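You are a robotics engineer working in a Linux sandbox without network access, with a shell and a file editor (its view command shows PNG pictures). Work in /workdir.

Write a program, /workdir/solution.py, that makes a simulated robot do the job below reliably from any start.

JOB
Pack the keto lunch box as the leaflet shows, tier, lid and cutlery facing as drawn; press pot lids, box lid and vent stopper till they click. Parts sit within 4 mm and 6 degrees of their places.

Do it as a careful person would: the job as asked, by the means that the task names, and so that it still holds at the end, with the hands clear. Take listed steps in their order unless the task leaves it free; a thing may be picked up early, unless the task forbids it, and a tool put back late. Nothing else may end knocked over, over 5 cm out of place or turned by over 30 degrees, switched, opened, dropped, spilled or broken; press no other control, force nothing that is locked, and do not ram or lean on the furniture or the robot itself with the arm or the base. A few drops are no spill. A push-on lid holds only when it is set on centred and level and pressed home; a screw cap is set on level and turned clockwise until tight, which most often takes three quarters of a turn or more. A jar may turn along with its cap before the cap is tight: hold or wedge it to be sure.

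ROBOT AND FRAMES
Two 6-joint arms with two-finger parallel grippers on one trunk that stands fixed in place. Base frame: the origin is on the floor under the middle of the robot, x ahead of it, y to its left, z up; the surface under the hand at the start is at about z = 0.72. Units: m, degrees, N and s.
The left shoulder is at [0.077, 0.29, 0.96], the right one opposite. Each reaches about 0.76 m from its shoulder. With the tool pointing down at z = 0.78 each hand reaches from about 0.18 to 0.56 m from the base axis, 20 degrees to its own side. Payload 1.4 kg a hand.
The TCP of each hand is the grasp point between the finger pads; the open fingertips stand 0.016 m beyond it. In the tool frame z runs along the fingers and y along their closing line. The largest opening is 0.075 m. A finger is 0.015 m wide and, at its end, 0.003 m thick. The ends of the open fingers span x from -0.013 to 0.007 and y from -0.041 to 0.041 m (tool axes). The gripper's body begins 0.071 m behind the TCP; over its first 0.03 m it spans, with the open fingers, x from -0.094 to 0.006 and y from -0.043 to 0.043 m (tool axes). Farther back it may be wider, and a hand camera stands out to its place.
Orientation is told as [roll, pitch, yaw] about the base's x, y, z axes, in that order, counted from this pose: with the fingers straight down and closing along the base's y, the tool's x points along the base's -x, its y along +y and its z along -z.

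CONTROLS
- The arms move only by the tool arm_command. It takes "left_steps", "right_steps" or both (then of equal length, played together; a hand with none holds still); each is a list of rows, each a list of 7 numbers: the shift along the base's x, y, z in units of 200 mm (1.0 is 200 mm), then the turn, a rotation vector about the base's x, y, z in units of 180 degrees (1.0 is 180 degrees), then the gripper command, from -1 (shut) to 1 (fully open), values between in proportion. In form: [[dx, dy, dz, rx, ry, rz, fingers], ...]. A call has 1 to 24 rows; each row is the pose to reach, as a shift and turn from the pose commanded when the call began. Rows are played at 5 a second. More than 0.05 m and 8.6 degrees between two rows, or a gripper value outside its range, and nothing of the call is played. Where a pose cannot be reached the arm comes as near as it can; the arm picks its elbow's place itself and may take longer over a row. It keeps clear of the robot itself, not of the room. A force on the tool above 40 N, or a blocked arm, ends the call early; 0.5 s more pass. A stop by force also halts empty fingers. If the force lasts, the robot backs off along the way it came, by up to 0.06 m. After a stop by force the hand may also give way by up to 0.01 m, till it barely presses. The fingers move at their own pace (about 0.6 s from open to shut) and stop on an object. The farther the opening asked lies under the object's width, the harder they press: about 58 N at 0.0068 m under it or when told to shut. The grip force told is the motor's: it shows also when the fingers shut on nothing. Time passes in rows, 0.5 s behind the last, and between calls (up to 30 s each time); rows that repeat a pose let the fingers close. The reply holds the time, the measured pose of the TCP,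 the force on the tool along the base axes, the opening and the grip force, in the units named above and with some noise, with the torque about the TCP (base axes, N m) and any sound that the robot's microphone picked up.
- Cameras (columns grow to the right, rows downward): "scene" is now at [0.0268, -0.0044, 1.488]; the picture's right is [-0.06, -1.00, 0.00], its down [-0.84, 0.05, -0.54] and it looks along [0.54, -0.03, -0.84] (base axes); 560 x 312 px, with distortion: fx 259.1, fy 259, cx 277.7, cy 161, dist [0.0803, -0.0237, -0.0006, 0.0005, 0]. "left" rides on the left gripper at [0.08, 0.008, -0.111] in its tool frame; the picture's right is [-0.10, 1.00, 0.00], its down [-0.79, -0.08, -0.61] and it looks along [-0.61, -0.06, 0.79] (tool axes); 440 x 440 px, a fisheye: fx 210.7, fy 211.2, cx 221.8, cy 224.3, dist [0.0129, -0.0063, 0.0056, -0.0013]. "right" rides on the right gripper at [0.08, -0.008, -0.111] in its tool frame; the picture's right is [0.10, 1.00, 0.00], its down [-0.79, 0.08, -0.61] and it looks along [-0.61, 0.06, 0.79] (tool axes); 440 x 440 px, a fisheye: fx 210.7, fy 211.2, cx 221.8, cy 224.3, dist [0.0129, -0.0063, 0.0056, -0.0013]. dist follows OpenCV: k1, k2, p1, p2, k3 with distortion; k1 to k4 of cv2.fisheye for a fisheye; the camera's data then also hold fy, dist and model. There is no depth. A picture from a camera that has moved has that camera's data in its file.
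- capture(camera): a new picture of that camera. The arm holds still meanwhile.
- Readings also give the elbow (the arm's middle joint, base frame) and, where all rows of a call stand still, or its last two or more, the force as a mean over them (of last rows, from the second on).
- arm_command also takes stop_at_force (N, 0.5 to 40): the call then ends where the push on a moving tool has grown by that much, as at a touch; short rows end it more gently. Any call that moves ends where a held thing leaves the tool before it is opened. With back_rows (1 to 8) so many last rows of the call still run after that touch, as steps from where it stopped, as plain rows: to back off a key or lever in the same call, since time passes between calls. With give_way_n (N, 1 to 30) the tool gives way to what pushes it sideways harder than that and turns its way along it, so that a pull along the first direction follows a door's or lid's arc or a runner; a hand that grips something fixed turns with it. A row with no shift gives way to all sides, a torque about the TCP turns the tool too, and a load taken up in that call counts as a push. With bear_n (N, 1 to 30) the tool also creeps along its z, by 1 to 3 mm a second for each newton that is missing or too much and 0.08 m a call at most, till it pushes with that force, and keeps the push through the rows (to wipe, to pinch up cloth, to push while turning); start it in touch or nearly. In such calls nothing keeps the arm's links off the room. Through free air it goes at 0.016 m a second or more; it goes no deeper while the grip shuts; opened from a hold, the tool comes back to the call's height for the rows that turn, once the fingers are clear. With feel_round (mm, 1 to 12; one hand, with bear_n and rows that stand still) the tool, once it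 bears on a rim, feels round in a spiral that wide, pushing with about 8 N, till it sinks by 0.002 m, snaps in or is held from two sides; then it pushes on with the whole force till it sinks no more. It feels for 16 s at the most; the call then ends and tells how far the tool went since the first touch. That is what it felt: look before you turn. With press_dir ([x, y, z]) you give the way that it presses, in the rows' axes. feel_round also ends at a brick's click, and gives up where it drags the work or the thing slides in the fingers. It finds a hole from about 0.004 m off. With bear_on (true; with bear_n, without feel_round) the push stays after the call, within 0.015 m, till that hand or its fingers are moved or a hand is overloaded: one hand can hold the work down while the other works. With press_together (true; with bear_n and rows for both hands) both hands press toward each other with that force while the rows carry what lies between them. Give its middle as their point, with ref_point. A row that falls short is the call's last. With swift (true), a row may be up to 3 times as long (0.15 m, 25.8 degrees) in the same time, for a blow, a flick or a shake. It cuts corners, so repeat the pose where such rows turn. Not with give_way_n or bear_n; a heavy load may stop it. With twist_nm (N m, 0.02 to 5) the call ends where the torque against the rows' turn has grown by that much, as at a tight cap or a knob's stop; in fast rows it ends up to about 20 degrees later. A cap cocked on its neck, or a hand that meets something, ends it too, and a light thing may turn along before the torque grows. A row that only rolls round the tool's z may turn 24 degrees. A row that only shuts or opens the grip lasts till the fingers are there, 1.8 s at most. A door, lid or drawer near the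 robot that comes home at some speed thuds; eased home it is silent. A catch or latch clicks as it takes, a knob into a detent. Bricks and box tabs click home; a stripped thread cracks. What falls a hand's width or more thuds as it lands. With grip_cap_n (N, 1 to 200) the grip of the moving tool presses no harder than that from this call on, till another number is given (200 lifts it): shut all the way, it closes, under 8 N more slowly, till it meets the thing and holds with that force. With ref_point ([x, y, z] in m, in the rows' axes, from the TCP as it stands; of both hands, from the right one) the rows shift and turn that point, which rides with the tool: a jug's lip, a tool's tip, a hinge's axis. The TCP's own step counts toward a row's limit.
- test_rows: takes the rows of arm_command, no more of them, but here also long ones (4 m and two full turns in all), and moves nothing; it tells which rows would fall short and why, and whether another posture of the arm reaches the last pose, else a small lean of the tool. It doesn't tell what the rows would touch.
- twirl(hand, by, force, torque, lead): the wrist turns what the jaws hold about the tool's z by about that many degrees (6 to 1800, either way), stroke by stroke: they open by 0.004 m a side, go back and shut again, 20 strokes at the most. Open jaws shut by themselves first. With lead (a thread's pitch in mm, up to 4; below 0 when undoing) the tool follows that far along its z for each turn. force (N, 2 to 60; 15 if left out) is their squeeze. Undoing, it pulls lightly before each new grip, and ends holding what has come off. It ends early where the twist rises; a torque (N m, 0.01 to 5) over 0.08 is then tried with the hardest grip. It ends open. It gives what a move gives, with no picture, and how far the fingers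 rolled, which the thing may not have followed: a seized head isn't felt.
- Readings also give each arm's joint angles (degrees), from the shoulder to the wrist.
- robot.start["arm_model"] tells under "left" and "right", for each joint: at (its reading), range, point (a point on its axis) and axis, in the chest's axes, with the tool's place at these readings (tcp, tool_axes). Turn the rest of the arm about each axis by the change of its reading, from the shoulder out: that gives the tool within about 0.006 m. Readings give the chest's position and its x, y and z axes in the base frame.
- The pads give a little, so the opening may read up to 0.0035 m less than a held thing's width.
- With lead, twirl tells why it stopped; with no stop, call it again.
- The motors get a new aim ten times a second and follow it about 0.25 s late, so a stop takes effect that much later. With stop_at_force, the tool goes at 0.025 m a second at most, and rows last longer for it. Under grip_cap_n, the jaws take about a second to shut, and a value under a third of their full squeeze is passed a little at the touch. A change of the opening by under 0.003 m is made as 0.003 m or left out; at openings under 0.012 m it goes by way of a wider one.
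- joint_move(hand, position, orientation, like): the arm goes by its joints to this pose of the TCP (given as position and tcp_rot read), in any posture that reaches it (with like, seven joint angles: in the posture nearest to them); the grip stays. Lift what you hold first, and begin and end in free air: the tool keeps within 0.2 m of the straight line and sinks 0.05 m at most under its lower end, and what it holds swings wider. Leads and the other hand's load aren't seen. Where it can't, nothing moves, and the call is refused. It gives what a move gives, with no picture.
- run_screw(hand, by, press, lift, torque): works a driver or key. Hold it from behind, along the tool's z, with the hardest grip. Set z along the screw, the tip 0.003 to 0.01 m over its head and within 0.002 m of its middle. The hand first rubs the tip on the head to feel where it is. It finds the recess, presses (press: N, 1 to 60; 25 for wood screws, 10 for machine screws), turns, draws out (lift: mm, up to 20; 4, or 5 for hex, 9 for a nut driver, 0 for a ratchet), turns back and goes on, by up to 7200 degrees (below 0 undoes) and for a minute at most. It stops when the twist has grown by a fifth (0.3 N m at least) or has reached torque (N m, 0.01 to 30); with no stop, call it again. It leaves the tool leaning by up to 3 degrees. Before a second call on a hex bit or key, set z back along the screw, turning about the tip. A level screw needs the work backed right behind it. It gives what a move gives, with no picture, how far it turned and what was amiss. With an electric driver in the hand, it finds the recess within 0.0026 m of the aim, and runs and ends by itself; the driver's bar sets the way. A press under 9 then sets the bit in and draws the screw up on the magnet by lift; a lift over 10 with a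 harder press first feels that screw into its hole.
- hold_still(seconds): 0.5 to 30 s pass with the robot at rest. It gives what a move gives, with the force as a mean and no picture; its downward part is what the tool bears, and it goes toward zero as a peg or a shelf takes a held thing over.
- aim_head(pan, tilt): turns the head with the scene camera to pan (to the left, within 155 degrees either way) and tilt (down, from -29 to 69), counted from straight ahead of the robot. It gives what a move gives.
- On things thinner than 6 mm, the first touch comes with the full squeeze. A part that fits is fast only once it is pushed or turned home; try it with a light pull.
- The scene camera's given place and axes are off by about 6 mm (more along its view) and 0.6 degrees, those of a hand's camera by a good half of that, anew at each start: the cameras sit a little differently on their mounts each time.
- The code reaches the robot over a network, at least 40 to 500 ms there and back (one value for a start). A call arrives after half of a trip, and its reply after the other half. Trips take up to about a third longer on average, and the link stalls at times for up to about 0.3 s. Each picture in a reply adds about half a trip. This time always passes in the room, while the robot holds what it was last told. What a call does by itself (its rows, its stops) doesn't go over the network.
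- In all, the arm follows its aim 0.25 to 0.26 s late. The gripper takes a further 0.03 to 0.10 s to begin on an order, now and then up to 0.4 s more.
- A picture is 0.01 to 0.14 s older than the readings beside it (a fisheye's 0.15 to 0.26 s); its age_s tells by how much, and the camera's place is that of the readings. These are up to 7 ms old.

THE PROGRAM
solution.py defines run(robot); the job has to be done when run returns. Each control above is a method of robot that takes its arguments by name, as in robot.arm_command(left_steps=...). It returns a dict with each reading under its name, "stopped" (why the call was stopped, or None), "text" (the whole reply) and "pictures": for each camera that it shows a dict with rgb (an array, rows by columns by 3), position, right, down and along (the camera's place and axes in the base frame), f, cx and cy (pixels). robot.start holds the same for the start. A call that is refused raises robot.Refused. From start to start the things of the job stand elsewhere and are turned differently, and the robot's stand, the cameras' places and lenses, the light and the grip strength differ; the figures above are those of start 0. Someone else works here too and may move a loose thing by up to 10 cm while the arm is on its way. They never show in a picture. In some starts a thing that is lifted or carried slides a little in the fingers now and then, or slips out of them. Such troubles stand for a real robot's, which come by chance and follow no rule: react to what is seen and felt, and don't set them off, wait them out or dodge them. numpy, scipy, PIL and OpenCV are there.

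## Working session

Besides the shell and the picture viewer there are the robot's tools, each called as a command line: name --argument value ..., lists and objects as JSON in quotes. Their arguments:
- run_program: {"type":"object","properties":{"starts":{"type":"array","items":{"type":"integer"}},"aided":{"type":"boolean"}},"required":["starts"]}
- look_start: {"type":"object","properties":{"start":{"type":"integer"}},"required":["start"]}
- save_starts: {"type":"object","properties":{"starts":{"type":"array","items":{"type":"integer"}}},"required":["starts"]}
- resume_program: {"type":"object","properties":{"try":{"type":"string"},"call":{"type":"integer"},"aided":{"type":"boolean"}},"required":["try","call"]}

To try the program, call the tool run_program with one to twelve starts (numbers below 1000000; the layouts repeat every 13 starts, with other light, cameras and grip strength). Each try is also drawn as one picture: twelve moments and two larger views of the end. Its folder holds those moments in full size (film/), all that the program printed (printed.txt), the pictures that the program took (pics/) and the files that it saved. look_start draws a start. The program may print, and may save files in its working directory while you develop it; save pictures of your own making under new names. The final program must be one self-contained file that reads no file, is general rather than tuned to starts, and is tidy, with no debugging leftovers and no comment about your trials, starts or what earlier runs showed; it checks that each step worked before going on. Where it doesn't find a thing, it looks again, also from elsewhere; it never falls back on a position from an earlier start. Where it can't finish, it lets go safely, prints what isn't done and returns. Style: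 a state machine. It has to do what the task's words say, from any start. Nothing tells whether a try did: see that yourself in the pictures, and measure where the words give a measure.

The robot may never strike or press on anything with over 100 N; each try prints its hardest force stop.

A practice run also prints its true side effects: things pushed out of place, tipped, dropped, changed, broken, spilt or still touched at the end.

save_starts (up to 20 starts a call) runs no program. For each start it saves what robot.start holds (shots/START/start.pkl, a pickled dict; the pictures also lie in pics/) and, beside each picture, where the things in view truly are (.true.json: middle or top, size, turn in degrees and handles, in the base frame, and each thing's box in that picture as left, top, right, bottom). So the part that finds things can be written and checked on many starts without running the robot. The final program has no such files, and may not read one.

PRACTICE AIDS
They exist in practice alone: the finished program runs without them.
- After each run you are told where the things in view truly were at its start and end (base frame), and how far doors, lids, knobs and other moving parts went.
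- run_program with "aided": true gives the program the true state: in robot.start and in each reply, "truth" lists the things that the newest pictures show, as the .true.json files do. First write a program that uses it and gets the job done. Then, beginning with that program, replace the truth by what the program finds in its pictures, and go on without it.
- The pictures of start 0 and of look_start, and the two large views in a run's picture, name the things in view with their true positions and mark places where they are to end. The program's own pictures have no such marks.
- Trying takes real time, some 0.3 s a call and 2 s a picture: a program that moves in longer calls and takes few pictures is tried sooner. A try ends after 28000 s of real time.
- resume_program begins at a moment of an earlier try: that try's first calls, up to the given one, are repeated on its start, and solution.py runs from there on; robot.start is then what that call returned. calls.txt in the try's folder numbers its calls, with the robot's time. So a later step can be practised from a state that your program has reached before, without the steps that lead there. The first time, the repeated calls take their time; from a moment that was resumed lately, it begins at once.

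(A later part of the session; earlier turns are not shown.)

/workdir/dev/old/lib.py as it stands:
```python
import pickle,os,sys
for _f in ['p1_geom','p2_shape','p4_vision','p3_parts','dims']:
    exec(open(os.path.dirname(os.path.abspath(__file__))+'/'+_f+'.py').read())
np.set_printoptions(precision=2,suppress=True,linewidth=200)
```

```bash
cd /workdir && cat src/60_arm.py src/65_steps.py
```

```text
# ---------------------------------------------------------------- arms

def hand_points(width, spare=0.0):
    """Points on the fingers, as they open from a width by so much more, and on the gripper's body and camera."""
    fingers = []
    for z in np.arange(16, -71, -3.0):
        thick = np.interp(-z, [-16, 13, 50], [2.5, 7, 22.5]) + spare / MM / 2
        far = np.interp(-z, [-16, -10, 28, 44, 55], [-6, -11, -49, -70, -95])
        fingers += [(x, side * (width / MM / 2 + y), z) for x in np.linspace(far, 7, 6) for side in (-1, 1)
                    for y in (0, thick)]
    body = [(x, y, z) for x in range(-94, 7, 10) for y in range(-50, 51, 10) for z in (-71, -100)]
    body += [(x, y, z) for x in (58, 80, 102) for y in (-28, -14, 0, 14, 28) for z in (-92, -115, -140)]
    return np.array(fingers) * MM, np.array(body) * MM


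class Stopped(Exception):
    """A move ended early."""


class Arm(Frame):
    """An arm whose pose is the true one of its tool: the readings, corrected by what the pictures have shown."""
    STAND, OFFSET, LASH, SAG, WOBBLE = (slice(6 * i, 6 * i + 6) for i in range(5))
    WOBBLES = np.array([0.12, 0.06, 0.06, 0.08, 0.1, 0.1]) * DEG
    BIAS = spread(15, 25, 8, 4)
    FRICTION = np.array([0.9, 1.3, -1.25, 1.25, 1.15, 1.0]) * DEG
    STIFFNESS = np.array([77, 77, 77, 10, 10, 10])

    def __init__(self, belief, robot, side):
        sigmas = np.r_[spread(8, 6, 0.8, 0.1), np.array([0.7, 1, 1, 1.2, 1.8, 1.5]) * DEG,
                       np.array([0.15, 0.04, 0.04, 0.04, 0.1, 0.05]) * DEG,
                       np.array([0, 0.1, 0.1, 0.3, 0.3, 0.1]) * DEG, self.WOBBLES]
        super().__init__(belief, None, np.eye(4), sigmas)
        self.robot, self.side, self.errors = robot, side, np.zeros(30)
        start, model = robot.start, robot.start["arm_model"][side]
        chest = pose(start["chest position"], np.transpose(start["chest axes"]))
        self.real = norm(np.array(model["axis"])) > 0.5
        self.axes = unit(np.array(model["axis"])[self.real]) @ chest[:3, :3].T
        self.sense = np.sign(self.axes[0, 2])  # which way the first and the last joint count
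        self.pivots = apply(chest, model["point"])[self.real]
        self.rest = np.radians(model["at"])[self.real]
        self.limits = np.radians(model["range"])[self.real] + np.array([7, -7]) * DEG
        self.limits[2, 0] = 42 * DEG  # a straighter elbow makes friction read as a great force
        self.rest_pose = chest @ pose(model["tcp"], Rotation.from_matrix(np.transpose(model["tool_axes"])).as_matrix())
        self.joints = self.wanted = self.ordered = self.rest
        self.bias = np.zeros(6)  # how far a command has to lie from where the tool is to come to rest
        self.opening, self.clicked = 0.075, False
        self.mount = inv(self.read_pose(start)) @ Picture(start["pictures"][side]).camera
        self.camera = Frame(belief, self, self.mount, spread(3.5, 3.5, 0.3, 0.3))
        self.fingers = [Thing(belief, "finger", finger_shape(sign)) for sign in (-1, 1)]
        self.note(start)
        self.stay()

    def forward(self, joints):
        """The tool's pose at these joint angles, and the joints' twists."""
        T, twists = np.eye(4), np.zeros((6, 6))
        for j, (axis, pivot) in enumerate(zip(self.axes, self.pivots)):
            twists[:3, j], twists[3:, j] = apply(T, pivot), T[:3, :3] @ axis
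            R = rot(axis * (joints[j] - self.rest[j]))
            T = T @ pose(pivot - R @ pivot, R)
        twists[:3] = np.cross(twists[:3].T, twists[3:].T).T
        return T @ self.rest_pose, twists

    def inverse(self, goal, joints, excess=3 * DEG):
        """The joint angles near the given ones that come nearest to a pose, and how far they fall short."""
        scale, limits = np.array([1, 1, 1, 0.4, 0.4, 0.4]), self.limits + [-excess, excess]
        for _ in range(25):
            T, twists = self.forward(joints)
            miss = scale * np.r_[goal[:3, 3] - T[:3, 3], rotvec(goal @ inv(T))]
            J = scale[:, None] * (adjoint(pose(-T[:3, 3])) @ twists)
            step = J.T @ np.linalg.solve(J @ J.T + (1e-6 + 0.02 * norm(miss)) * np.eye(6), miss)
            before, joints = joints, np.clip(joints + step / max(1, abs(step).max() / 0.5), *limits.T)
            if abs(joints - before).max() < 1e-4:
                break
        return joints, norm(miss)

    def posture(self, goal):
        """Joint angles for a true pose of the tool, or None where it is out of reach."""
        way = goal[:3, 3] - 0.19 * goal[:3, 2] - self.pivots[0]
        heading = np.arctan2(way[1], way[0])
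        roll = wrap(heading / DEG - np.arctan2(-goal[0, 1], goal[1, 1]) / DEG) * DEG
        guess = self.sense * heading, 0.5, 1.4, 1.0, 1.57, self.sense * roll
        joints, miss = self.solve(goal, np.clip(guess, *self.limits.T), 0)
        return joints if miss < 0.3 * MM else None

    def solve(self, goal, joints, excess=3 * DEG):
        offset = self.errors[self.OFFSET] + self.errors[self.WOBBLE]
        joints, miss = self.inverse(inv(self.stand()) @ goal, joints + offset, excess)
        return joints - offset - self.errors[self.SAG] * self.torques(joints), miss

    def torques(self, joints):
        T, twists = self.forward(joints)
        return twists.T @ np.r_[-12 * Z, np.cross(apply(T, [-0.03, 0, -0.13]), -12 * Z)]

    def stand(self):
        return pose(self.pivots[0]) @ twist(self.errors[self.STAND]) @ pose(-self.pivots[0])

    def correct(self, step):
        self.errors = self.errors + step
        self.factors = np.array([np.ones(6), np.tanh((self.ordered - self.joints) / 0.003),
                                 self.torques(self.joints), np.ones(6)])
        T, self.twists = self.forward(self.joints + (self.errors[6:].reshape(4, 6) * self.factors).sum(0))
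        self.local = self.stand() @ T

    def jacobian(self):
        J = np.zeros((6, len(self.belief.cov)))
        J[:, self.index] = np.hstack([adjoint(pose(self.pivots[0]))] + [self.twists * f for f in self.factors])
        return J

    def read_pose(self, reply):
        turn = Rotation.from_euler("xyz", reply[self.side + "_tcp_rot"], degrees=True).as_matrix()
        return pose(reply[self.side + "_position"], turn @ tool(0))

    def note(self, reply):
        """Takes in the readings of a reply."""
        self.reply = reply
        self.width, self.squeeze = reply[self.side + "_gripper_width"], reply[self.side + "_finger_force"]
        for finger, sign in zip(self.fingers, (-1, 1)):
            finger.put(self, pose(sign * self.width / 2 * Y), np.zeros(6))
        self.arrive(self.read_pose(reply), np.radians(reply[self.side + "_joint angles"])[self.real])

    def listen(self, reply):
        """Notes whether a part has clicked home and not come off again."""
        for sound in re.findall(r"\b(click|snap|pop)\b", reply.get("text", "")):
            self.clicked = sound != "pop"

    def arrive(self, read, near):
        before, (self.joints, _) = self.joints, self.inverse(read, near, 1)
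        keep = np.exp(-np.sqrt(abs(self.joints - before).max() / (15 * DEG)))
        wobble = np.arange(self.index.start, self.index.stop)[self.WOBBLE]
        self.belief.cov[wobble] *= keep
        self.belief.cov[:, wobble] *= keep
        self.belief.cov[wobble, wobble] += (1 - keep**2) * self.WOBBLES**2
        self.errors[self.WOBBLE] *= keep
        self.correct(0)

    def play(self, path, **options):
        """Commands the joint angles of a path, one row each."""
        for first in range(0, len(path), 24):
            aims = [self.forward(joints)[0] for joints in path[first:first + 24]]
            aims = [pose(T[:3, 3] + self.bias[:3], rot(self.bias[3:]) @ T[:3, :3]) for T in aims]
            rows = [[*(T[:3, 3] - self.aim[:3, 3]) / 0.2, *rotvec(T @ inv(self.aim)) / np.pi,
                     np.clip(self.opening / 0.0375 - 1, -1, 1)] for T in aims]
            reply = self.robot.arm_command(**{self.side + "_steps": np.array(rows).tolist()}, **options)
            short = re.search(r"out of reach.*?row (\d+)", reply["text"])
            last = min(int(short[1]), len(aims)) - 1 if short else len(aims) - 1
            self.aim, self.wanted = aims[last], path[first + last]
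            self.ordered = self.inverse(self.aim, self.wanted, 1)[0]
            self.note(reply)
            self.listen(reply)
            if reply["stopped"] and not short:
                self.stay()
            if reply["stopped"] or short:
                raise Stopped

    def stay(self):
        """Takes the pose that the tool has got to for the commanded one."""
        self.aim, self.wanted, self.bias = self.read_pose(self.reply), self.joints, np.zeros(6)

    def route(self, start, end, pace=0.035):
        """Joint angles that lead the tool from one posture to another, round the shoulder and without tipping it."""
        A, B = self.forward(start)[0], self.forward(end)[0]
        a, b = A[:3, 3] - self.pivots[0], B[:3, 3] - self.pivots[0]
        swing = wrap(np.arctan2(b[1], b[0]) - np.arctan2(a[1], a[0]), 2 * np.pi)
        turn, rough = B[:3, :3] @ A[:3, :3].T, self.sense * (end - start) @ [1, 0, 0, 0, 0, -1]
        yaw = rough + wrap(np.arctan2(turn[1, 0] - turn[0, 1], turn[0, 0] + turn[1, 1]) - rough, 2 * np.pi)
        tip = rotvec(rot(-yaw * Z) @ turn)
        length = max(norm(b - a) / pace, (abs(yaw) + norm(tip)) / (3.2 * pace))
        count, path = int(1.25 * length) + 1, [start]
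        for t in np.arange(1, count) / count:
            t -= np.sin(2 * np.pi * t) / 30
            position = self.pivots[0] + rot(t * swing * Z) @ (a + t * (rot(-swing * Z) @ b - a))
            path.append(self.inverse(pose(position, rot(t * yaw * Z) @ rot(t * tip) @ A[:3, :3]), path[-1])[0])
        return self.bridged(path + [end])

    def bridged(self, path):
        """The path behind its first posture, with rows put in where a step is too long for one."""
        rows = []
        for start, end in zip(path, path[1:]):
            step = untwist(inv(self.forward(start)[0]) @ self.forward(end)[0])
            count = int(max(norm(step[:3]) / 0.04, norm(step[3:]) / 0.125, norm(end - start) / 0.17)) + 1
            rows += [start + (end - start) * (i + 1) / count for i in range(count)]
        return rows

    def move(self, *goals, pace=0.035, **options):
        """Goes through true poses of the tool, each drawn toward the shoulder where it lies out of reach."""
        path = [self.wanted]
        for goal in goals:
            inward = unit((self.pivots[0] - goal[:3, 3]) * [1, 1, 0])
            postures = (self.posture(shifted(goal, far * inward)) for far in np.arange(0, 0.08, 0.008))
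            end = next((joints for joints in postures if joints is not None), None)
            path += self.route(path[-1], self.solve(goal, path[-1])[0] if end is None else end, pace)
        self.play(path[1:] + path[-1:], **options)

    def glide(self, goal, rows=3, shake=1.0, strain=0.0):
        """Goes a short way under a tremor."""
        start, end = self.wanted, self.solve(goal, self.wanted)[0]
        A, B = self.forward(start)[0], self.forward(end)[0]
        way = untwist(inv(A) @ B)
        rows = max(rows, int(norm(way[:3]) / 0.008), int(norm(way[3:]) / 0.03))
        if rows > 16:
            self.play(self.route(start, self.inverse(A @ twist(way * (1 - 8 / rows)), start)[0], 0.02))
            return self.glide(goal, 8, shake, strain)
        path = [self.inverse(A @ twist(way * (i + 1) / rows), start)[0] for i in range(rows - 1)]
        self.shiver(path + [end + strain], shake)

    def shiver(self, path, shake):
        """Plays a path under a tremor, which frees the joints from their friction and then dies away."""
        tremor = shake * self.FRICTION
        tremor[1] *= np.interp(norm(self.position[:2] - self.pivots[0, :2]), [0.25, 0.6], [1, 1.45])
        amounts = np.r_[np.interp(np.arange(23), [max(0, len(path) - 8), 22], [1, 0.25]), 0]
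        path = list(path) + [path[-1]] * (24 - len(path))
        self.play([joints + (-1) ** i * amounts[i] * tremor for i, joints in enumerate(path)])

    def strain(self, joints, force, point):
        """By how much the soft joints give when the tool pushes with that force at that point."""
        return self.forward(joints)[1].T @ np.r_[force, np.cross(point, force)] / self.STIFFNESS

    def press(self, goal, force, point):
        """Pushes straight down at a point, with the tool held up in that pose by what it touches."""
        joints = self.solve(goal, self.joints)[0]
        end = joints + self.strain(joints, -force * Z, point)
        self.shiver(np.linspace(self.wanted, end, 9)[1:], 0.5)

    def land(self, goal, force, point, within):
        """Sets the load down with a light push, and again with a better aim where it comes to rest aside."""
        for again in True, True, False:
            self.glide(goal, 12, 0.8, self.strain(self.joints, -force * Z, point))
            miss = self.miss(goal)[:2]
            if norm(miss) < within or not again:
                return
            self.bias[:2] += 0.5 * miss.clip(-3 * MM, 3 * MM)
            self.glide(shifted(goal, 7 * MM * Z), 6, 0.8)

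    def rub(self, goal, force, point, radius):
        """Bears lightly on a point and circles round a pose, so that what the tool holds slips into its seat."""
        joints = self.solve(goal, self.joints)[0]
        strain, path = self.strain(joints, -force * Z, point), []
        for i, size in enumerate(np.interp(np.arange(22), [0, 10, 17, 21], [0.3, 1, 1, 0])):
            aside = radius * size * rot(i * 0.75 * Z)[:, 0]
            path.append(self.solve(shifted(goal, aside), joints)[0] + strain)
        self.shiver(path, 0.8)

    def ease(self, goal, within, tries=3):
        """Glides to a pose in free air until the tool rests about that near it."""
        for slack in 1 + np.arange(tries) / 6:
            self.glide(goal)
            miss = self.miss(goal)
            off = norm(miss * [1, 1, 0.4, 0.08, 0.08, 0.08])
            self.bias = np.clip(self.bias + miss * (0.85 if off > 7 * MM else 0.5), -self.BIAS, self.BIAS)
            if off < within * slack:
                return

    def miss(self, goal):
        return np.r_[goal[:3, 3] - self.position, rotvec(goal @ inv(self.pose))]

    def relax(self):
        """Takes the push off whatever the tool touches."""
        self.bias = np.zeros(6)
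        self.play(self.bridged([self.wanted, self.joints]))

    def open(self, opening):
        self.opening = min(opening, 0.075)
        self.play([self.wanted] * 3)

    def shut(self, force, width):
        """Shuts the fingers till they hold a thing of that width with that force."""
        self.opening = max(0, width - 9 * MM) if force > 50 else 0
        for _ in range(5):
            before = self.width
            self.play([self.wanted] * 6, grip_cap_n=force)
            if self.squeeze > 0.7 * min(force, 50) and (force > 20 or abs(self.width - before) < 0.5 * MM):
                return

    def leeway(self, joints):
        """How far the hand's camera stays off the robot's body at these joint angles."""
        x, y, z = apply(self.forward(joints)[0], self.mount[:3, 3])
        return max(x - 0.19, z - 0.867, abs(y) - 0.45)
# ---------------------------------------------------------------- the leaflet

def grip(height, width, force=200, spots=((0, 0, 0),)):
    """Where the fingertips take a part: their height over its foot, and spots as (x, y, heading of the tool)."""
    return SimpleNamespace(height=height * MM, width=width * MM, release=max(width + 6, 15) * MM, force=force,
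                           spots=spots)


def step(name, base, at, entry, click=False, tip=0, play=4):
    """A part's place on its base. It is aligned `entry` above it, and set down tipped by `tip` where the hand
    needs the room. Farther than `play` to one side it isn't home."""
    return SimpleNamespace(name=name, base=base, place=pose(np.array(at) * MM), entry=entry * MM, click=click, tip=tip,
                           allowed=np.array([play, 4, 4]) * MM, thing=None, done=False, tries=0, placings=0)


def error(step):
    """How far a step's part is off its place, as a share of the millimetres and the 6 degrees allowed."""
    shape, off = step.thing.shape, inv(step.place) @ step.thing.local
    turn = wrap(yaw_of(off), shape.period) if shape.period else 0
    shift = np.maximum(apply(off, shape.middle) - shape.middle, [-1, -1, 0])
    return max(norm(shift / step.allowed), np.hypot(tilt_of(off), turn) / 6)


LONG_WALLS = [(0, y, heading) for y in (-76.5, 76.5) for heading in (0, 180)]
SHORT_WALLS = [(x, 0, heading) for x in (-121.3, 121.3) for heading in (90, 270)]
HANDLE = [(-12, 0, 0), (-12, 0, 180)]
SOFT = 5  # the grip on food, in newtons
PUSHES = 10, 18, 25, 32
GRIPS = {
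    "box": grip(34, 3, spots=LONG_WALLS + SHORT_WALLS), "tier": grip(22, 3, spots=LONG_WALLS),
    "lid": grip(17, 12, spots=[(0, 0, 0), (0, 0, 180)]), "cradle": grip(30, 5),
    "ice pack": grip(13, 50, spots=[(0, y, 90) for y in (0, -14, -30, 30, -48, 48)]),
    "divider": grip(42, 3, spots=[(x, 0, 0) for x in (0, 25, -25, 45, -45)]),
    "pot": grip(28, 44, 12), "egg": grip(25, 43, SOFT), "cheese": grip(12, 44, SOFT), "pot lid": grip(8, 49, 32),
    "almond cup": grip(20, 51, SOFT), "olive cup": grip(20, 51, SOFT), "blueberry cup": grip(20, 51, SOFT),
    "stopper": grip(17, 21), "spoon": grip(3.5, 10, 20, HANDLE), "fork": grip(3.5, 10, 20, HANDLE)}
UNSTEADY = "egg", "divider"  # these stand only in a holder
SLIDING = "cradle", "cheese"  # nothing holds these in their places
TIPPING = "pot", "pot lid", "divider", "tier", "lid", "stopper", "spoon", "fork"  # a tilt of these shows in a picture
LYING = {"box": 0, "egg": 10, "spoon": 15, "fork": 15}  # millimetres over the table where not on the bare tray


def leaflet():
    """The steps in their order. A base is given by the number of its step; x runs to the right, y to the back."""
    steps = [step("box", None, (0, 0, 0), 15),
             step("cradle", 0, (0, 0, 4), 8), step("ice pack", 0, (80, 0, 4), 9, tip=9, play=2.8),
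             step("pot", 0, (-80.1, 35.8, 4), 10), step("pot", 0, (-80.1, -35.8, 4), 10),
             step("egg", 1, (0, 36, 1.5), 10), step("egg", 1, (0, -36, 1.5), 10),
             step("cheese", 0, (80, 35.5, 22), 7), step("cheese", 0, (80, -35.5, 22), 7),
             step("pot lid", 3, (0, 0, 33), 11, True), step("pot lid", 4, (0, 0, 33), 11, True),
             step("divider", 0, (-39.7, 0, 4), 80), step("divider", 0, (39.7, 0, 4), 80),
             step("tier", 0, (0, 0, 66), 11),
             step("almond cup", 13, (-78, 0, 8.7), 10), step("olive cup", 13, (0, 0, 8.7), 10),
             step("blueberry cup", 13, (78, 0, 8.7), 10),
             step("lid", 13, (0, 0, 42), 12, True),
             step("stopper", 17, (96, 0, 8.3), 12, True),
             step("spoon", 17, (0, 46, 15.6), 13), step("fork", 17, (0, -46, 15.6), 13)]
    for one in steps:
        if one.name == "divider":
            one.place = one.place @ pose(yaw=90)
    return steps
```

```bash
cd /workdir && cat src/70_eyes.py; cat dev/hook.py
```

```text
# ---------------------------------------------------------------- seeing

def around(thing, reach):
    x, y = thing.position[:2]
    return x - reach, x + reach, y - reach, y + reach


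class Bench:
    """The table as the robot knows it: its arms, its cameras and the things of the job."""
    AREA = 0.22, 0.74, -0.66, 0.62

    def __init__(self, robot, names):
        self.robot, self.belief = robot, Belief()
        self.arms = {side: Arm(self.belief, robot, side) for side in ("left", "right")}
        self.things = [Thing(self.belief, name, SHAPES[name])
                       for name in sorted(names, key=lambda name: -SHAPES[name].reach)]
        self.light = {name: Picture(data).table_light() for name, data in robot.start["pictures"].items()}
        self.head = Frame(self.belief, None, Picture(robot.start["pictures"]["scene"]).camera, spread(6, 9, 0.6, 0.6))
        self.picture = self.camera = None

    @property
    def known(self):
        return [thing for thing in self.things if thing.known]

    def capture(self, arm=None):
        """Takes a picture with an arm's camera, once the arm is at rest, or with the head's."""
        name = arm.side if arm else "scene"
        for _ in range(3):
            reply = self.robot.capture(camera=name)
            self.picture = Picture(reply["pictures"][name], self.light[name])
            if not arm:
                break
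            arm.listen(reply)
            before = arm.position
            arm.arrive(self.picture.camera @ inv(arm.mount), arm.joints)
            if norm(arm.position - before) < 1.5 * MM:
                break
        self.camera = arm.camera if arm else self.head

    def others(self, *things):
        fingers = [finger for arm in self.arms.values() for finger in arm.fingers]
        return [thing for thing in self.known + fingers if thing not in things]

    def look(self, arm, *suspects):
        """Takes a picture and corrects the belief by it. The suspects may have moved since they were last seen,
        with whatever rides on them."""
        self.capture(arm)
        steady = [thing for thing in self.known if not any(map(thing.rides, suspects))]
        if arm and arm.opening > 0.07:
            steady += arm.fingers
        self.belief.observe(self.picture, self.camera, steady, self.others(*steady))
        for thing in steady:
            self.review(thing)
        for i, thing in enumerate(suspects):
            self.follow(thing, [other for other in self.known
                                if other.rides(thing) and not any(map(other.rides, suspects[i + 1:]))])

    def review(self, thing):
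        """Forgets a loose thing that twice hasn't been where it should."""
        if thing.seen:
            thing.strikes = 0
        elif thing.shown > 25 and thing.match < 0.15 and norm(thing.position - self.camera.position) < 0.4:
            thing.strikes += 1
            thing.known &= thing.strikes < 2 or thing.parent is not None or thing.name == "box"

    def follow(self, thing, group):
        """Takes a thing to have moved only where that makes its group fit the picture clearly better."""
        best, slack, count = -np.inf, 0 * thing.freedom, 0
        for cost, variance, tips in thing.moves():
            thing.loosen(variance)
            fit = self.belief.fit(self.picture, self.camera, group, self.others(*group))
            sunk = fit and tips and thing.sinks(self.belief.gain(fit.slopes, fit.weight)[thing.index] @ fit.pull)
            thing.loosen(-variance)
            if fit and not sunk and any(other.seen for other in group):
                count = count or fit.count
                evidence = 0.6 * count * fit.likeness - fit.surprise - cost
                if evidence > best:
                    best, slack = evidence, variance
        thing.loosen(slack)
        fit = self.belief.fit(self.picture, self.camera, group, self.others(*group))
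        if fit and (slack.any() or thing.shape.period or not thing.held):
            self.belief.update(fit.slopes, fit.weight, fit.pull)

    def explained(self, thing, T):
        """Whether a known thing stands in that place, or one of like colour covers it in the picture."""
        middle, eye = apply(T, thing.shape.middle)[None], self.camera.position
        for other in self.known:
            back = inv(other.pose)
            if other.shape.gap(apply(back, middle)) < 8 * MM:
                return True
            alike = other.shape.colour[:2] @ thing.shape.colour[:2] > 0.9 or other.name == "tier"
            if alike and other.shape.hides(apply(back, eye), apply(back, 2 * middle - eye))[0]:
                return True
        return False

    def candidates(self, thing, area, height):
        """The poses at which an unknown thing fits the last picture, standing as on its tray to within `height`
        millimetres, and how well."""
        doubt = spread(3 + 40 * thing.shape.reach, height, 0.2, 4 * (thing.shape.period > 0))
        if thing.name == "divider":
            doubt[3] = 3 * DEG
        floor, last, found = TABLE + LYING.get(thing.name, 8) * MM, thing.pose, []
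        for score, T in self.picture.search(self.camera.pose, thing.shape, floor, area):
            if score > 0.3 and not self.explained(thing, T):
                thing.put(None, T, doubt)
                self.belief.fit(self.picture, self.camera, [thing], self.others(thing))
                if thing.seen and score + 2 * thing.match > (1.95 if thing.shape.small else 1.3):
                    found.append(SimpleNamespace(name=thing.name, pose=T, doubt=doubt, match=thing.match,
                                                 quality=score + thing.match + 4 * thing.shape.reach))
        thing.put(None, last, doubt)
        return found

    def displaced(self, thing):
        """Whether a loose thing fits the last picture clearly better elsewhere. Some of its edges may still fit
        where it was, if it has been pushed along them."""
        if thing.parent or thing.match > 0.6:
            return False
        shown, match, cov = thing.shown, thing.match, self.belief.cov.copy()
        thing.known = False
        rivals = self.candidates(thing, around(thing, 0.13), 3)
        thing.known, thing.shown, thing.match, self.belief.cov = True, shown, match, cov
        return any(rival.match > match + 0.15 and norm(rival.pose[:3, 3] - thing.position) > 0.015 for rival in rivals)

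    def find(self, area=AREA, height=0.3):
        """Seeks the unknown things in the last picture: the large ones first, lest a bit of one pass for a small one,
        and the small ones, which look alike, from near by and in rivalry."""
        missing = {thing.name: thing for thing in self.things if not thing.known}
        groups = [[thing] for thing in missing.values() if not thing.shape.small]
        groups.append([thing for thing in missing.values() if thing.shape.small])
        for group in groups:
            options = [option for thing in group for option in self.candidates(thing, area, height)]
            for option in sorted(options, key=lambda option: -option.quality):
                thing = next((thing for thing in self.things if thing.name == option.name and not thing.known), None)
                if thing and not self.explained(thing, option.pose):
                    thing.put(None, option.pose, option.doubt)
                    self.admit(thing)

    def admit(self, thing):
        """Counts a thing as found, and takes its place from the last picture alone."""
        fit = self.belief.fit(self.picture, self.camera, [thing], self.others(thing))
        if thing.seen:
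            thing.loosen(thing.variance(50, 0, 0, 30))
            self.belief.update(fit.slopes, fit.weight, fit.pull)
        thing.known, thing.strikes, thing.freedom = True, 1, thing.loose()
        self.face(thing)

    def face(self, thing):
        """Tells the two ends of a thing apart by what fits the last picture better."""
        if thing.shape.period < 360:
            return
        local, supports = thing.local, []
        for turn in (0, 180):
            thing.local = local @ pose(yaw=turn)
            self.belief.fit(self.picture, self.camera, [thing], self.others(thing))
            supports.append(thing.support)
        thing.local = local
        if supports[1] > supports[0] + 4:
            thing.hang(thing.parent, pose(yaw=180))
            thing.loosen(thing.variance(3, 0, 0, 1))
        self.belief.observe(self.picture, self.camera, [thing], self.others(thing))

    def view(self, thing):
        """The last picture, with the camera and all else held as they stand now, and where a thing may be in it."""
        floors, area = np.arange(TABLE + 8 * MM, self.top() + 10 * MM, 0.03), around(thing, 0.2)
        hints = [hint for floor in floors for hint in self.picture.search(self.camera.pose, thing.shape, floor, area)]
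        hints = [T for _, T in sorted(hints, key=lambda hint: -hint[0]) if not self.explained(thing, T)][:6]
        return SimpleNamespace(picture=self.picture, camera=SimpleNamespace(pose=self.camera.pose, jacobian=lambda: 0),
                               others=[SimpleNamespace(shape=other.shape, pose=other.pose) for other in self.others()],
                               hints=hints)

    def trial(self, thing, T, own, views):
        """Fits a thing from a rough pose, to one view and then to all. Gives how well it fits, and its pose."""
        wide, merits = thing.variance(4 + 60 * thing.shape.reach, 15, 15, 10), []
        for size in 1, 0.6, 0.3:
            thing.put(None, T, np.zeros(6))
            thing.loosen(size**2 * wide)
            fit = self.belief.fit(own.picture, own.camera, [thing], own.others)
            if not fit or thing.match < 0.5 - 0.4 * size:
                return 0, T
            T = T @ twist(fit.change[0])
        for size in 0.6, 0.2:
            thing.put(None, T, np.zeros(6))
            thing.loosen(size**2 * wide)
            merits = []
            for view in [own] + [view for view in views if view is not own]:
                self.belief.observe(view.picture, view.camera, [thing], view.others)
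                merits.append(thing.shown * (thing.match - 0.4))
            T = thing.pose
        sound = sorted(merits)[-2] > 5 and tilt_of(T) < 110 and apply(T, thing.shape.corners)[:, 2].min() > TABLE - 0.006
        return sound * sum(merits) * (1 - tilt_of(T) / 900), T

    def retrieve(self, thing, views):
        """Seeks a thing in several views at once, as it may have fallen and lie on others or lean on them."""
        middle, last = pose(thing.shape.middle), thing.pose
        tips = [0 * Z] + [tilt * DEG * rot(2 * np.pi * k / ways * Z)[:, 0]
                          for tilt, ways in ((28, 6), (90, 8 * thing.shape.small)) for k in range(ways)]
        trials = [self.trial(thing, T @ middle @ pose(rotation=rot(tip)) @ inv(middle), view, views)
                  for view in views for T in view.hints for tip in tips]
        merit, T = max(trials, key=lambda trial: trial[0], default=(0, last))
        thing.put(None, T if merit > 0 else last, spread(2, 2, 1.5, 1.5 * (thing.shape.period > 0)))
        if merit > 0:
            self.admit(thing)

    def room(self, points, but=()):
        """How far the points stay off the known things."""
        gaps = [0.05]
        for thing in self.known:
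            local = apply(inv(thing.pose), points)
            near = norm(local - thing.shape.middle) < thing.shape.reach + 0.03
            if near.any() and thing not in but:
                gaps.append(thing.shape.gap(local[near]))
        return min(gaps)

    def top(self):
        """The height of the tallest thing that stands on the table."""
        return max([TABLE + 0.07] + [apply(thing.pose, thing.shape.corners)[:, 2].max()
                                     for thing in self.known if not any(map(thing.rides, self.arms.values()))])

    def free_spot(self, thing, wish):
        """The pose nearest to a wished place at which a thing, facing the robot, keeps off the others' trays."""
        shifts = sorted(np.mgrid[-64:1:4, -60:61:20].reshape(2, -1).T * MM, key=lambda shift: norm(shift * [1, 0.5]))
        spots = [pose([*(wish + shift), TABLE], yaw=-90) for shift in shifts]
        feet = [apply(other.pose, other.shape.edges[:, :3]) for other in self.known if other is not thing]
        feet = np.vstack(feet + [Z])
        reach = (thing.shape.high - thing.shape.low)[:2] / 2 + 0.022
        return max(spots, key=lambda T: min(0, (abs(apply(inv(T), feet)[:, :2]) - reach).max(1).min()))
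import os, pickle, time, traceback, builtins
np.set_printoptions(precision=1,suppress=True,linewidth=200)
NAMES={'upper tier':'tier','dip pot':'pot','hard boiled egg':'egg','waxed cheese round':'cheese','lunch fork':'fork','lunch spoon':'spoon','egg cradle':'cradle'}
LOG=None if globals().get('OFFLINE') else open('log.txt','w')
def log(*a): builtins.print(*a,file=LOG,flush=True)
def show(d): return f'{d[:3]*1e3}{d[3:]/DEG}'
Job.done=property(lambda J:next((i for i,s in enumerate(J.steps) if not s.done),21))
class Spy:
    def __init__(s,r): s.r=r; s.start=r.start; s.Refused=r.Refused; s.n=0; s.truth=r.start.get('truth'); s.t=0; s.data=[]; s.tape=[]
    def __getattr__(s,name):
        def call(**k):
            rep=getattr(s.r,name)(**k); s.n+=1; s.truth=rep.get('truth') or s.truth; s.t=rep.get('t',s.t)
            if OPT.get('tape'): s.tape.append((name,k,rep))
            if name in('arm_command','joint_move'):
                extra=[l for l in rep['text'].split('\n') if l.strip() and not l.startswith(('t:','left_','right_','chest ','head pan','left joints','right joints','truth'))]; s.F=rep['right_force']
                o={a:b for a,b in k.items() if 'steps' not in a}; h='left' if 'left_steps' in k or k.get('hand')=='left' else 'right'
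                if extra or o: log(f'    #{s.n}',o,extra,'w',rep[h+'_gripper_width'],'g',rep[h+'_finger_force'],'F',rep[h+'_force'])
                if OPT.get('trace'):
                    c=s.r.capture(camera='right'); s.n+=1
                    log('   trace',s.n,len(k.get('right_steps',[])),rep['right_position'],rep['right_tcp_rot'],rep['right_gripper_width'],rep['right_force'],[(u['name'][:3],u['centre'],u['tilt']) for u in c['truth'] if u['centre'][0]<.4 and 'egg' in u['name']])
            return rep
        return call
FITS=[]
_fit=Belief.fit
def fit_(self,picture,*a,**k):
    f=_fit(self,picture,*a,**k)
    if f:
        key=tuple(id(t) for t in a[1]); FITS[:]=[x for x in FITS if x[0]!=key]; FITS.append((key,f))
    return f
Belief.fit=fit_
_look=Bench.look
def look_(self,arm,*sus,**k):
    del FITS[:]; before=[t.local for t in sus]; cam0=arm.pose if arm else np.eye(4)
    _look(self,arm,*sus,**k); spy=self.robot; J=spy.job
    im=cv2.resize((self.picture.rgb*1.25)[...,::-1].clip(0,255).astype(np.uint8),None,fx=1.5,fy=1.5,interpolation=cv2.INTER_CUBIC)
    for p,f in FITS:
        for q,w in zip(f.rim.pixel,f.share): cv2.circle(im,tuple(int(v) for v in ((q+.5)*1.5-.5)*16),10,(0,255,0) if w>.5 else (0,0,255),-1,cv2.LINE_AA,4)
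    cv2.putText(im,f'{spy.n} {spy.state}',(5,18),0,.6,(255,255,255)); cv2.imwrite(f'o{spy.n:04d}.jpg',im[:500])
    msg=f'  look #{spy.n} cam{(arm.position-cam0[:3,3])*1e3 if arm else ""}'
    for t,b in zip(sus,before):
        msg+=f' | {t.name} {t.shown} {t.match:.2f} d{show(untwist(inv(b)@t.local))}'
    if J.thing is not None and J.thing.known and spy.truth:
        c=apply(J.thing.pose,Z*J.thing.shape.high[2]/2); tr=[t for t in spy.truth if NAMES.get(t['name'],t['name'])==J.thing.name]
        if tr:
            t=min(tr,key=lambda t:norm(c-t['centre'])); msg+=f" | err{(c-t['centre'])*1e3} tilt {tilt_of(J.thing.pose):.1f}/{t['tilt']}"
    if J.thing is not None and J.place is not None and spy.state not in('approach','pick','seek','survey'): msg+=' | off'+show(untwist(inv(J.goal)@J.thing.pose))+f' lift {J.thing.lift(J.setting(J.goal))*1e3:.1f} Fz {J.arm.reply[J.arm.side+"_force"][2]} w {J.arm.width*1e3:.1f}'
    log(msg)
Bench.look=look_
_ease=Arm.glide
def glide_(self,goal,*a,**k):
    _ease(self,goal,*a,**k); log(f'    glide #{self.robot.n} miss',show(self.miss(goal)),'bias',show(self.bias),'F',self.reply[self.side+'_force'])
Arm.glide=glide_
for _n in('press','rub'):
    def _w(n,f):
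        def g(self,goal,*a): f(self,goal,*a); log(f'    {n} #{self.robot.n} {a[0]} N miss',show(self.miss(goal)),'F',self.reply[self.side+'_force'])
        return g
    setattr(Arm,_n,_w(_n,getattr(Arm,_n)))
def report(J,spy):
    for t in J.bench.things:
        c=apply(t.pose,Z*t.shape.high[2]/2); tr=[u for u in (spy.start.get('truth') or []) if NAMES.get(u['name'],u['name'])==t.name]
        log('   ',t.name,t.known,c*1e3,f'{yaw_of(t.pose):.1f}',(c-min(tr,key=lambda u:norm(c-u['centre']))['centre'])*1e3 if tr else '')
import io,zlib,base64,sys,types
class Pk(pickle.Pickler):
    def persistent_id(s,o):
        if isinstance(o,Spy): return ('spy',)
        if isinstance(o,Shape): return ('shape',next((n for n,v in SHAPES.items() if v is o),int(np.sign(o.middle[1]))))
        if isinstance(o,Picture): return ('pic',{**o.__dict__,'raw':None,'rgb':cv2.imencode('.png',o.raw)[1].tobytes()})
def dumps(o): f=io.BytesIO(); Pk(f).dump(o); return zlib.compress(f.getvalue(),1)
def loads(b,spy=None):
    class Un(pickle.Unpickler):
        def find_class(s,m,n): return globals()[n] if m==Job.__module__ or m=='<run_path>' else super().find_class(m,n)
        def persistent_load(s,p):
            if p[0]=='spy': return spy
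            if p[0]=='shape': return SHAPES[p[1]] if p[1] in SHAPES else finger_shape(p[1])
            o=Picture.__new__(Picture); o.__dict__.update(p[1]); o.raw=cv2.imdecode(np.frombuffer(o.rgb,np.uint8),1); o.rgb=np.minimum(o.raw/np.float32(o.light),np.float32(255/np.max(o.light))); return o
    return Un(io.BytesIO(zlib.decompress(b))).load()
_pi=Picture.__init__
def pi_(s,d,light=1.0): _pi(s,d,light); s.light=light; s.raw=np.asarray(d['rgb'],np.uint8)
Picture.__init__=pi_
_cap=Bench.capture
def cap_(self,arm=None):
    _cap(self,arm)
    if OPT.get('dump'): open(f'l{self.robot.n:04d}.pkl','wb').write(dumps((self.robot.job,self.robot.state,self.robot.truth)))
Bench.capture=cap_
def run(robot):
    m=types.ModuleType(Job.__module__); m.__dict__.update(globals()); sys.modules[Job.__module__]=m
    spy=Spy(robot); t0=time.time()
    if 'resume' in OPT:
        J,name=loads(base64.b64decode(OPT['resume']),spy); spy.job=J; spy.n=OPT['call']; state=getattr(J,OPT.get('state',name))
        for a,b in zip(J.steps,leaflet()): a.place,a.entry,a.tip=b.place,b.entry,b.tip
        J.only=OPT.get('only',getattr(J,'only',None))
    else:
        J=spy.job=Job(spy); state=J.survey
        J.only=OPT.get('sets',{}).get(tuple(robot.start['left_position']))
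    rng=np.random.default_rng(int(abs(np.array(robot.start['left_position'])).sum()*1e4+abs(np.array(robot.start['right_position'])).sum()*1e7))
    FORCE={}
    if OPT.get('force'):
        FORCE={int(rng.choice([11,12])):'retry', int(rng.choice([3,9,10,13,17,18,19])):'retry'}
        if rng.random()<.5: FORCE[int(rng.choice([4,5,7,11,12,14,20]))]='lost'
        log('FORCE',FORCE)
        if rng.random()<.5:
            log('FORCE slant'); _cg=Job.choose_grasp
            Job.choose_grasp=lambda s,arm,spare,slant: (slant!=0 or s.step.name!='ice pack' or s.step.tries>2 or s.relaying) and _cg(s,arm,spare,slant)
    try:
        while state:
            if state.__name__=='lower' and J.base is not None and J.done in FORCE:
                how=FORCE.pop(J.done); log('FORCED',how); J.attempts=1; state=getattr(J,how)
            spy.state=state.__name__
            if spy.state=='next_step':
                for i,s_ in enumerate(J.steps):
                    if J.only and i not in J.only: s_.done=True; s_.placings=3
            if spy.state=='finish' and OPT.get('skip') and J.done<21 and J.done and not J.held and J.stops<=12:
                k=J.done; log('SKIPPED',k); builtins.print('SKIPPED',k)
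                for i,s_ in enumerate(J.steps):
                    if i==k or (s_.base is not None and (s_.base==k or J.steps[s_.base].base==k)): s_.done=True; s_.placings=3
                state=J.next_step; continue
            if spy.state in('next_step','align','press','lower'):
                open(f's{spy.n:04d}.pkl','wb').write(dumps((J,spy.state)))
                if J.done>=OPT.get('stop',99): break
            log(f'{spy.state} {J.done} {J.thing.name if J.thing else ""} #{spy.n} t={spy.t:.0f} real={time.time()-t0:.0f}')
            state=J.advance(state)
            if spy.state=='survey': report(J,spy)
            if spy.state=='check': log('  errors',' '.join(f'{i}:{error(s_):.2f}' for i,s_ in enumerate(J.steps) if s_.thing and s_.base is not None and s_.thing.parent and (s_ is J.step or s_.name in SLIDING)))
            if spy.state=='check' and spy.truth:
                for t in spy.truth:
                    if NAMES.get(t['name'],t['name'])==J.thing.name and norm(np.array(t['centre'])-J.thing.position)<.08: log('  truth',t['centre'],t['foot_top_z'],t['yaw'],t['tilt'])
            if spy.state=='plan' and J.grasp is not None:
                T=J.taking; U=J.goal@J.grasp
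                log('  grasp',J.arm.side,'lean %.0f'%np.degrees(np.arcsin(-T[2,0])),'yaw %.0f -> %.0f'%(wrap(yaw_of(T)+180),wrap(yaw_of(U)+180)),T[:3,3]*1e3,U[:3,3]*1e3)
    except Exception as e:
        log(traceback.format_exc()); builtins.print('CRASH',repr(e))
    builtins.print('done',J.done,'real %.0f'%(time.time()-t0))
```

```bash
cd /workdir && awk 'length>120{print FILENAME": "FNR": "length}' src/*.py; cd dev && (time timeout 500 python3 mock.py 8 2>&1 | tail -30) & cd /workdir/dev && (time timeout 500 python3 moved.py 1 10 '[2,12,13,17]' 2>&1 | tail -50); wait
```

```text
src/50_belief.py: 119: 121
src/70_eyes.py: 189: 121
2 ice pack {'r': 10} 20s
    12 layout 0 X [578. -30.] -83 from [486.   2.] box [ 335. -380.]
    12 layout 10 X [551. -44.] -81 from [486.   2.] box [ 335. -380.]
    12 layout 9 X [568.  20.] -67 from [486.   2.] box [ 323. -380.]
12 divider {'X': 3, 'r': 7} 31s
13 tier {'lr': 3, 'r': 7} 20s
17 lid {'lr': 10} 16s
8 calls 641 pics 224 rows 6543 cpu 123
real	1m28.041s
user	1m25.650s
sys	0m0.238s

real	2m4.321s
user	2m6.011s
sys	0m0.088s
```

```bash
cd /workdir && ls runs | tr '\n' ' ' | cut -c1-3000; echo; grep -H -E "^lost |left the|slipp|thud" runs/02[3-6]*/log.txt | cut -c1-220 | head -70
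```

```text
002_start0 003_start0 004_start0 005_start0 006_start0 007_start0 008_start0 008_start1 008_start5 009_start2 009_start3 010_start2 011_start0 011_start2 012_start1 012_start10 012_start11 012_start12 012_start3 012_start4 012_start6 012_start7 012_start8 012_start9 013_start1 014_start0 014_start2 014_start3 014_start4 014_start5 015_start3 015_start5 015_start7 016_start3 016_start5 016_start7 017_start0 017_start3 018_start0 018_start2 018_start3 018_start4 018_start5 019_start1 020_start0 020_start1 020_start2 020_start3 020_start4 021_start13 021_start14 021_start17 021_start18 021_start19 021_start21 021_start22 021_start25 022_start21 023_start26 023_start27 023_start28 023_start29 023_start30 023_start31 023_start32 023_start33 023_start34 023_start35 023_start36 023_start37 024_start38 024_start39 024_start40 024_start41 024_start42 024_start43 024_start44 024_start45 024_start46 024_start47 024_start48 024_start49 025_start45 026_start50 026_start51 026_start52 026_start53 026_start54 026_start55 026_start56 026_start57 026_start58 026_start59 026_start60 026_start61 

runs/023_start37/log.txt:    #588 {} ['stopped in row 5 (left hand): the held thing left the tool; the commanded pose is now the measured one'] w 0.0 g 45.3 F [8.5, 1.3, 1.6]
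runs/023_start37/log.txt:lost 17 lid #591 t=1863 real=3855
runs/023_start37/log.txt:    #605 {} ['stopped in row 5 (left hand): the held thing left the tool; the commanded pose is now the measured one'] w 0.0 g 45.4 F [4.1, -0.1, 1.6]
runs/023_start37/log.txt:lost 17 lid #608 t=1911 real=3932
runs/024_start40/log.txt:    #106 {} ['stopped in row 4 (right hand): the held thing left the tool; the commanded pose is now the measured one'] w 0.031 g 0.0 F [-4.5, 0.4, -1.1]
runs/024_start40/log.txt:lost 3 pot #109 t=361 real=608
runs/024_start45/log.txt:    #27 {} ['stopped in row 20 (right hand): the held thing left the tool; the commanded pose is now the measured one'] w 0.0 g 39.4 F [-0.3, -0.2, -0.1]
runs/024_start45/log.txt:lost 0 box #30 t=102 real=226
runs/024_start47/log.txt:    #129 {} ['stopped in row 4 (right hand): the held thing left the tool; the commanded pose is now the measured one'] w 0.0264 g 0.0 F [-7.9, 4.7, -0.9]
runs/024_start47/log.txt:lost 4 pot #132 t=423 real=679
runs/026_start50/log.txt:lost 2 ice pack #94 t=322 real=509
runs/026_start50/log.txt:    #867 {} ['heard: thud'] w 0.0246 g 0.1 F [-1.1, -0.9, -2.3]
runs/026_start51/log.txt:lost 7 cheese #308 t=1065 real=1503
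runs/026_start53/log.txt:    #26 {} ['stopped in row 4 (right hand): the held thing left the tool; the commanded pose is now the measured one'] w 0.0 g 43.4 F [-0.3, -1.5, -3.1]
runs/026_start53/log.txt:lost 0 box #29 t=115 real=265
runs/026_start53/log.txt:    #318 {} ['stopped in row 1 (right hand): the held thing left the tool; the commanded pose is now the measured one'] w 0.0 g 42.7 F [-0.5, 0.1, -0.2]
runs/026_start53/log.txt:lost 8 cheese #321 t=1101 real=1531
runs/026_start53/log.txt:    #712 {} ['stopped in row 5 (left hand): the held thing left the tool; the commanded pose is now the measured one'] w 0.0032 g 0.1 F [1.2, 0.9, 1.0]
runs/026_start53/log.txt:lost 17 lid #715 t=2457 real=3742
runs/026_start54/log.txt:lost 20 fork #819 t=2700 real=4241
runs/026_start55/log.txt:lost 2 ice pack #87 t=260 real=473
runs/026_start55/log.txt:lost 2 ice pack #124 t=365 real=623
runs/026_start56/log.txt:lost 12 divider #445 t=1389 real=2091
runs/026_start57/log.txt:lost 4 pot #170 t=539 real=810
runs/026_start57/log.txt:lost 7 cheese #344 t=1122 real=1639
runs/026_start59/log.txt:lost 12 divider #444 t=1428 real=2078
runs/026_start60/log.txt:lost 12 divider #448 t=1451 real=2059
```

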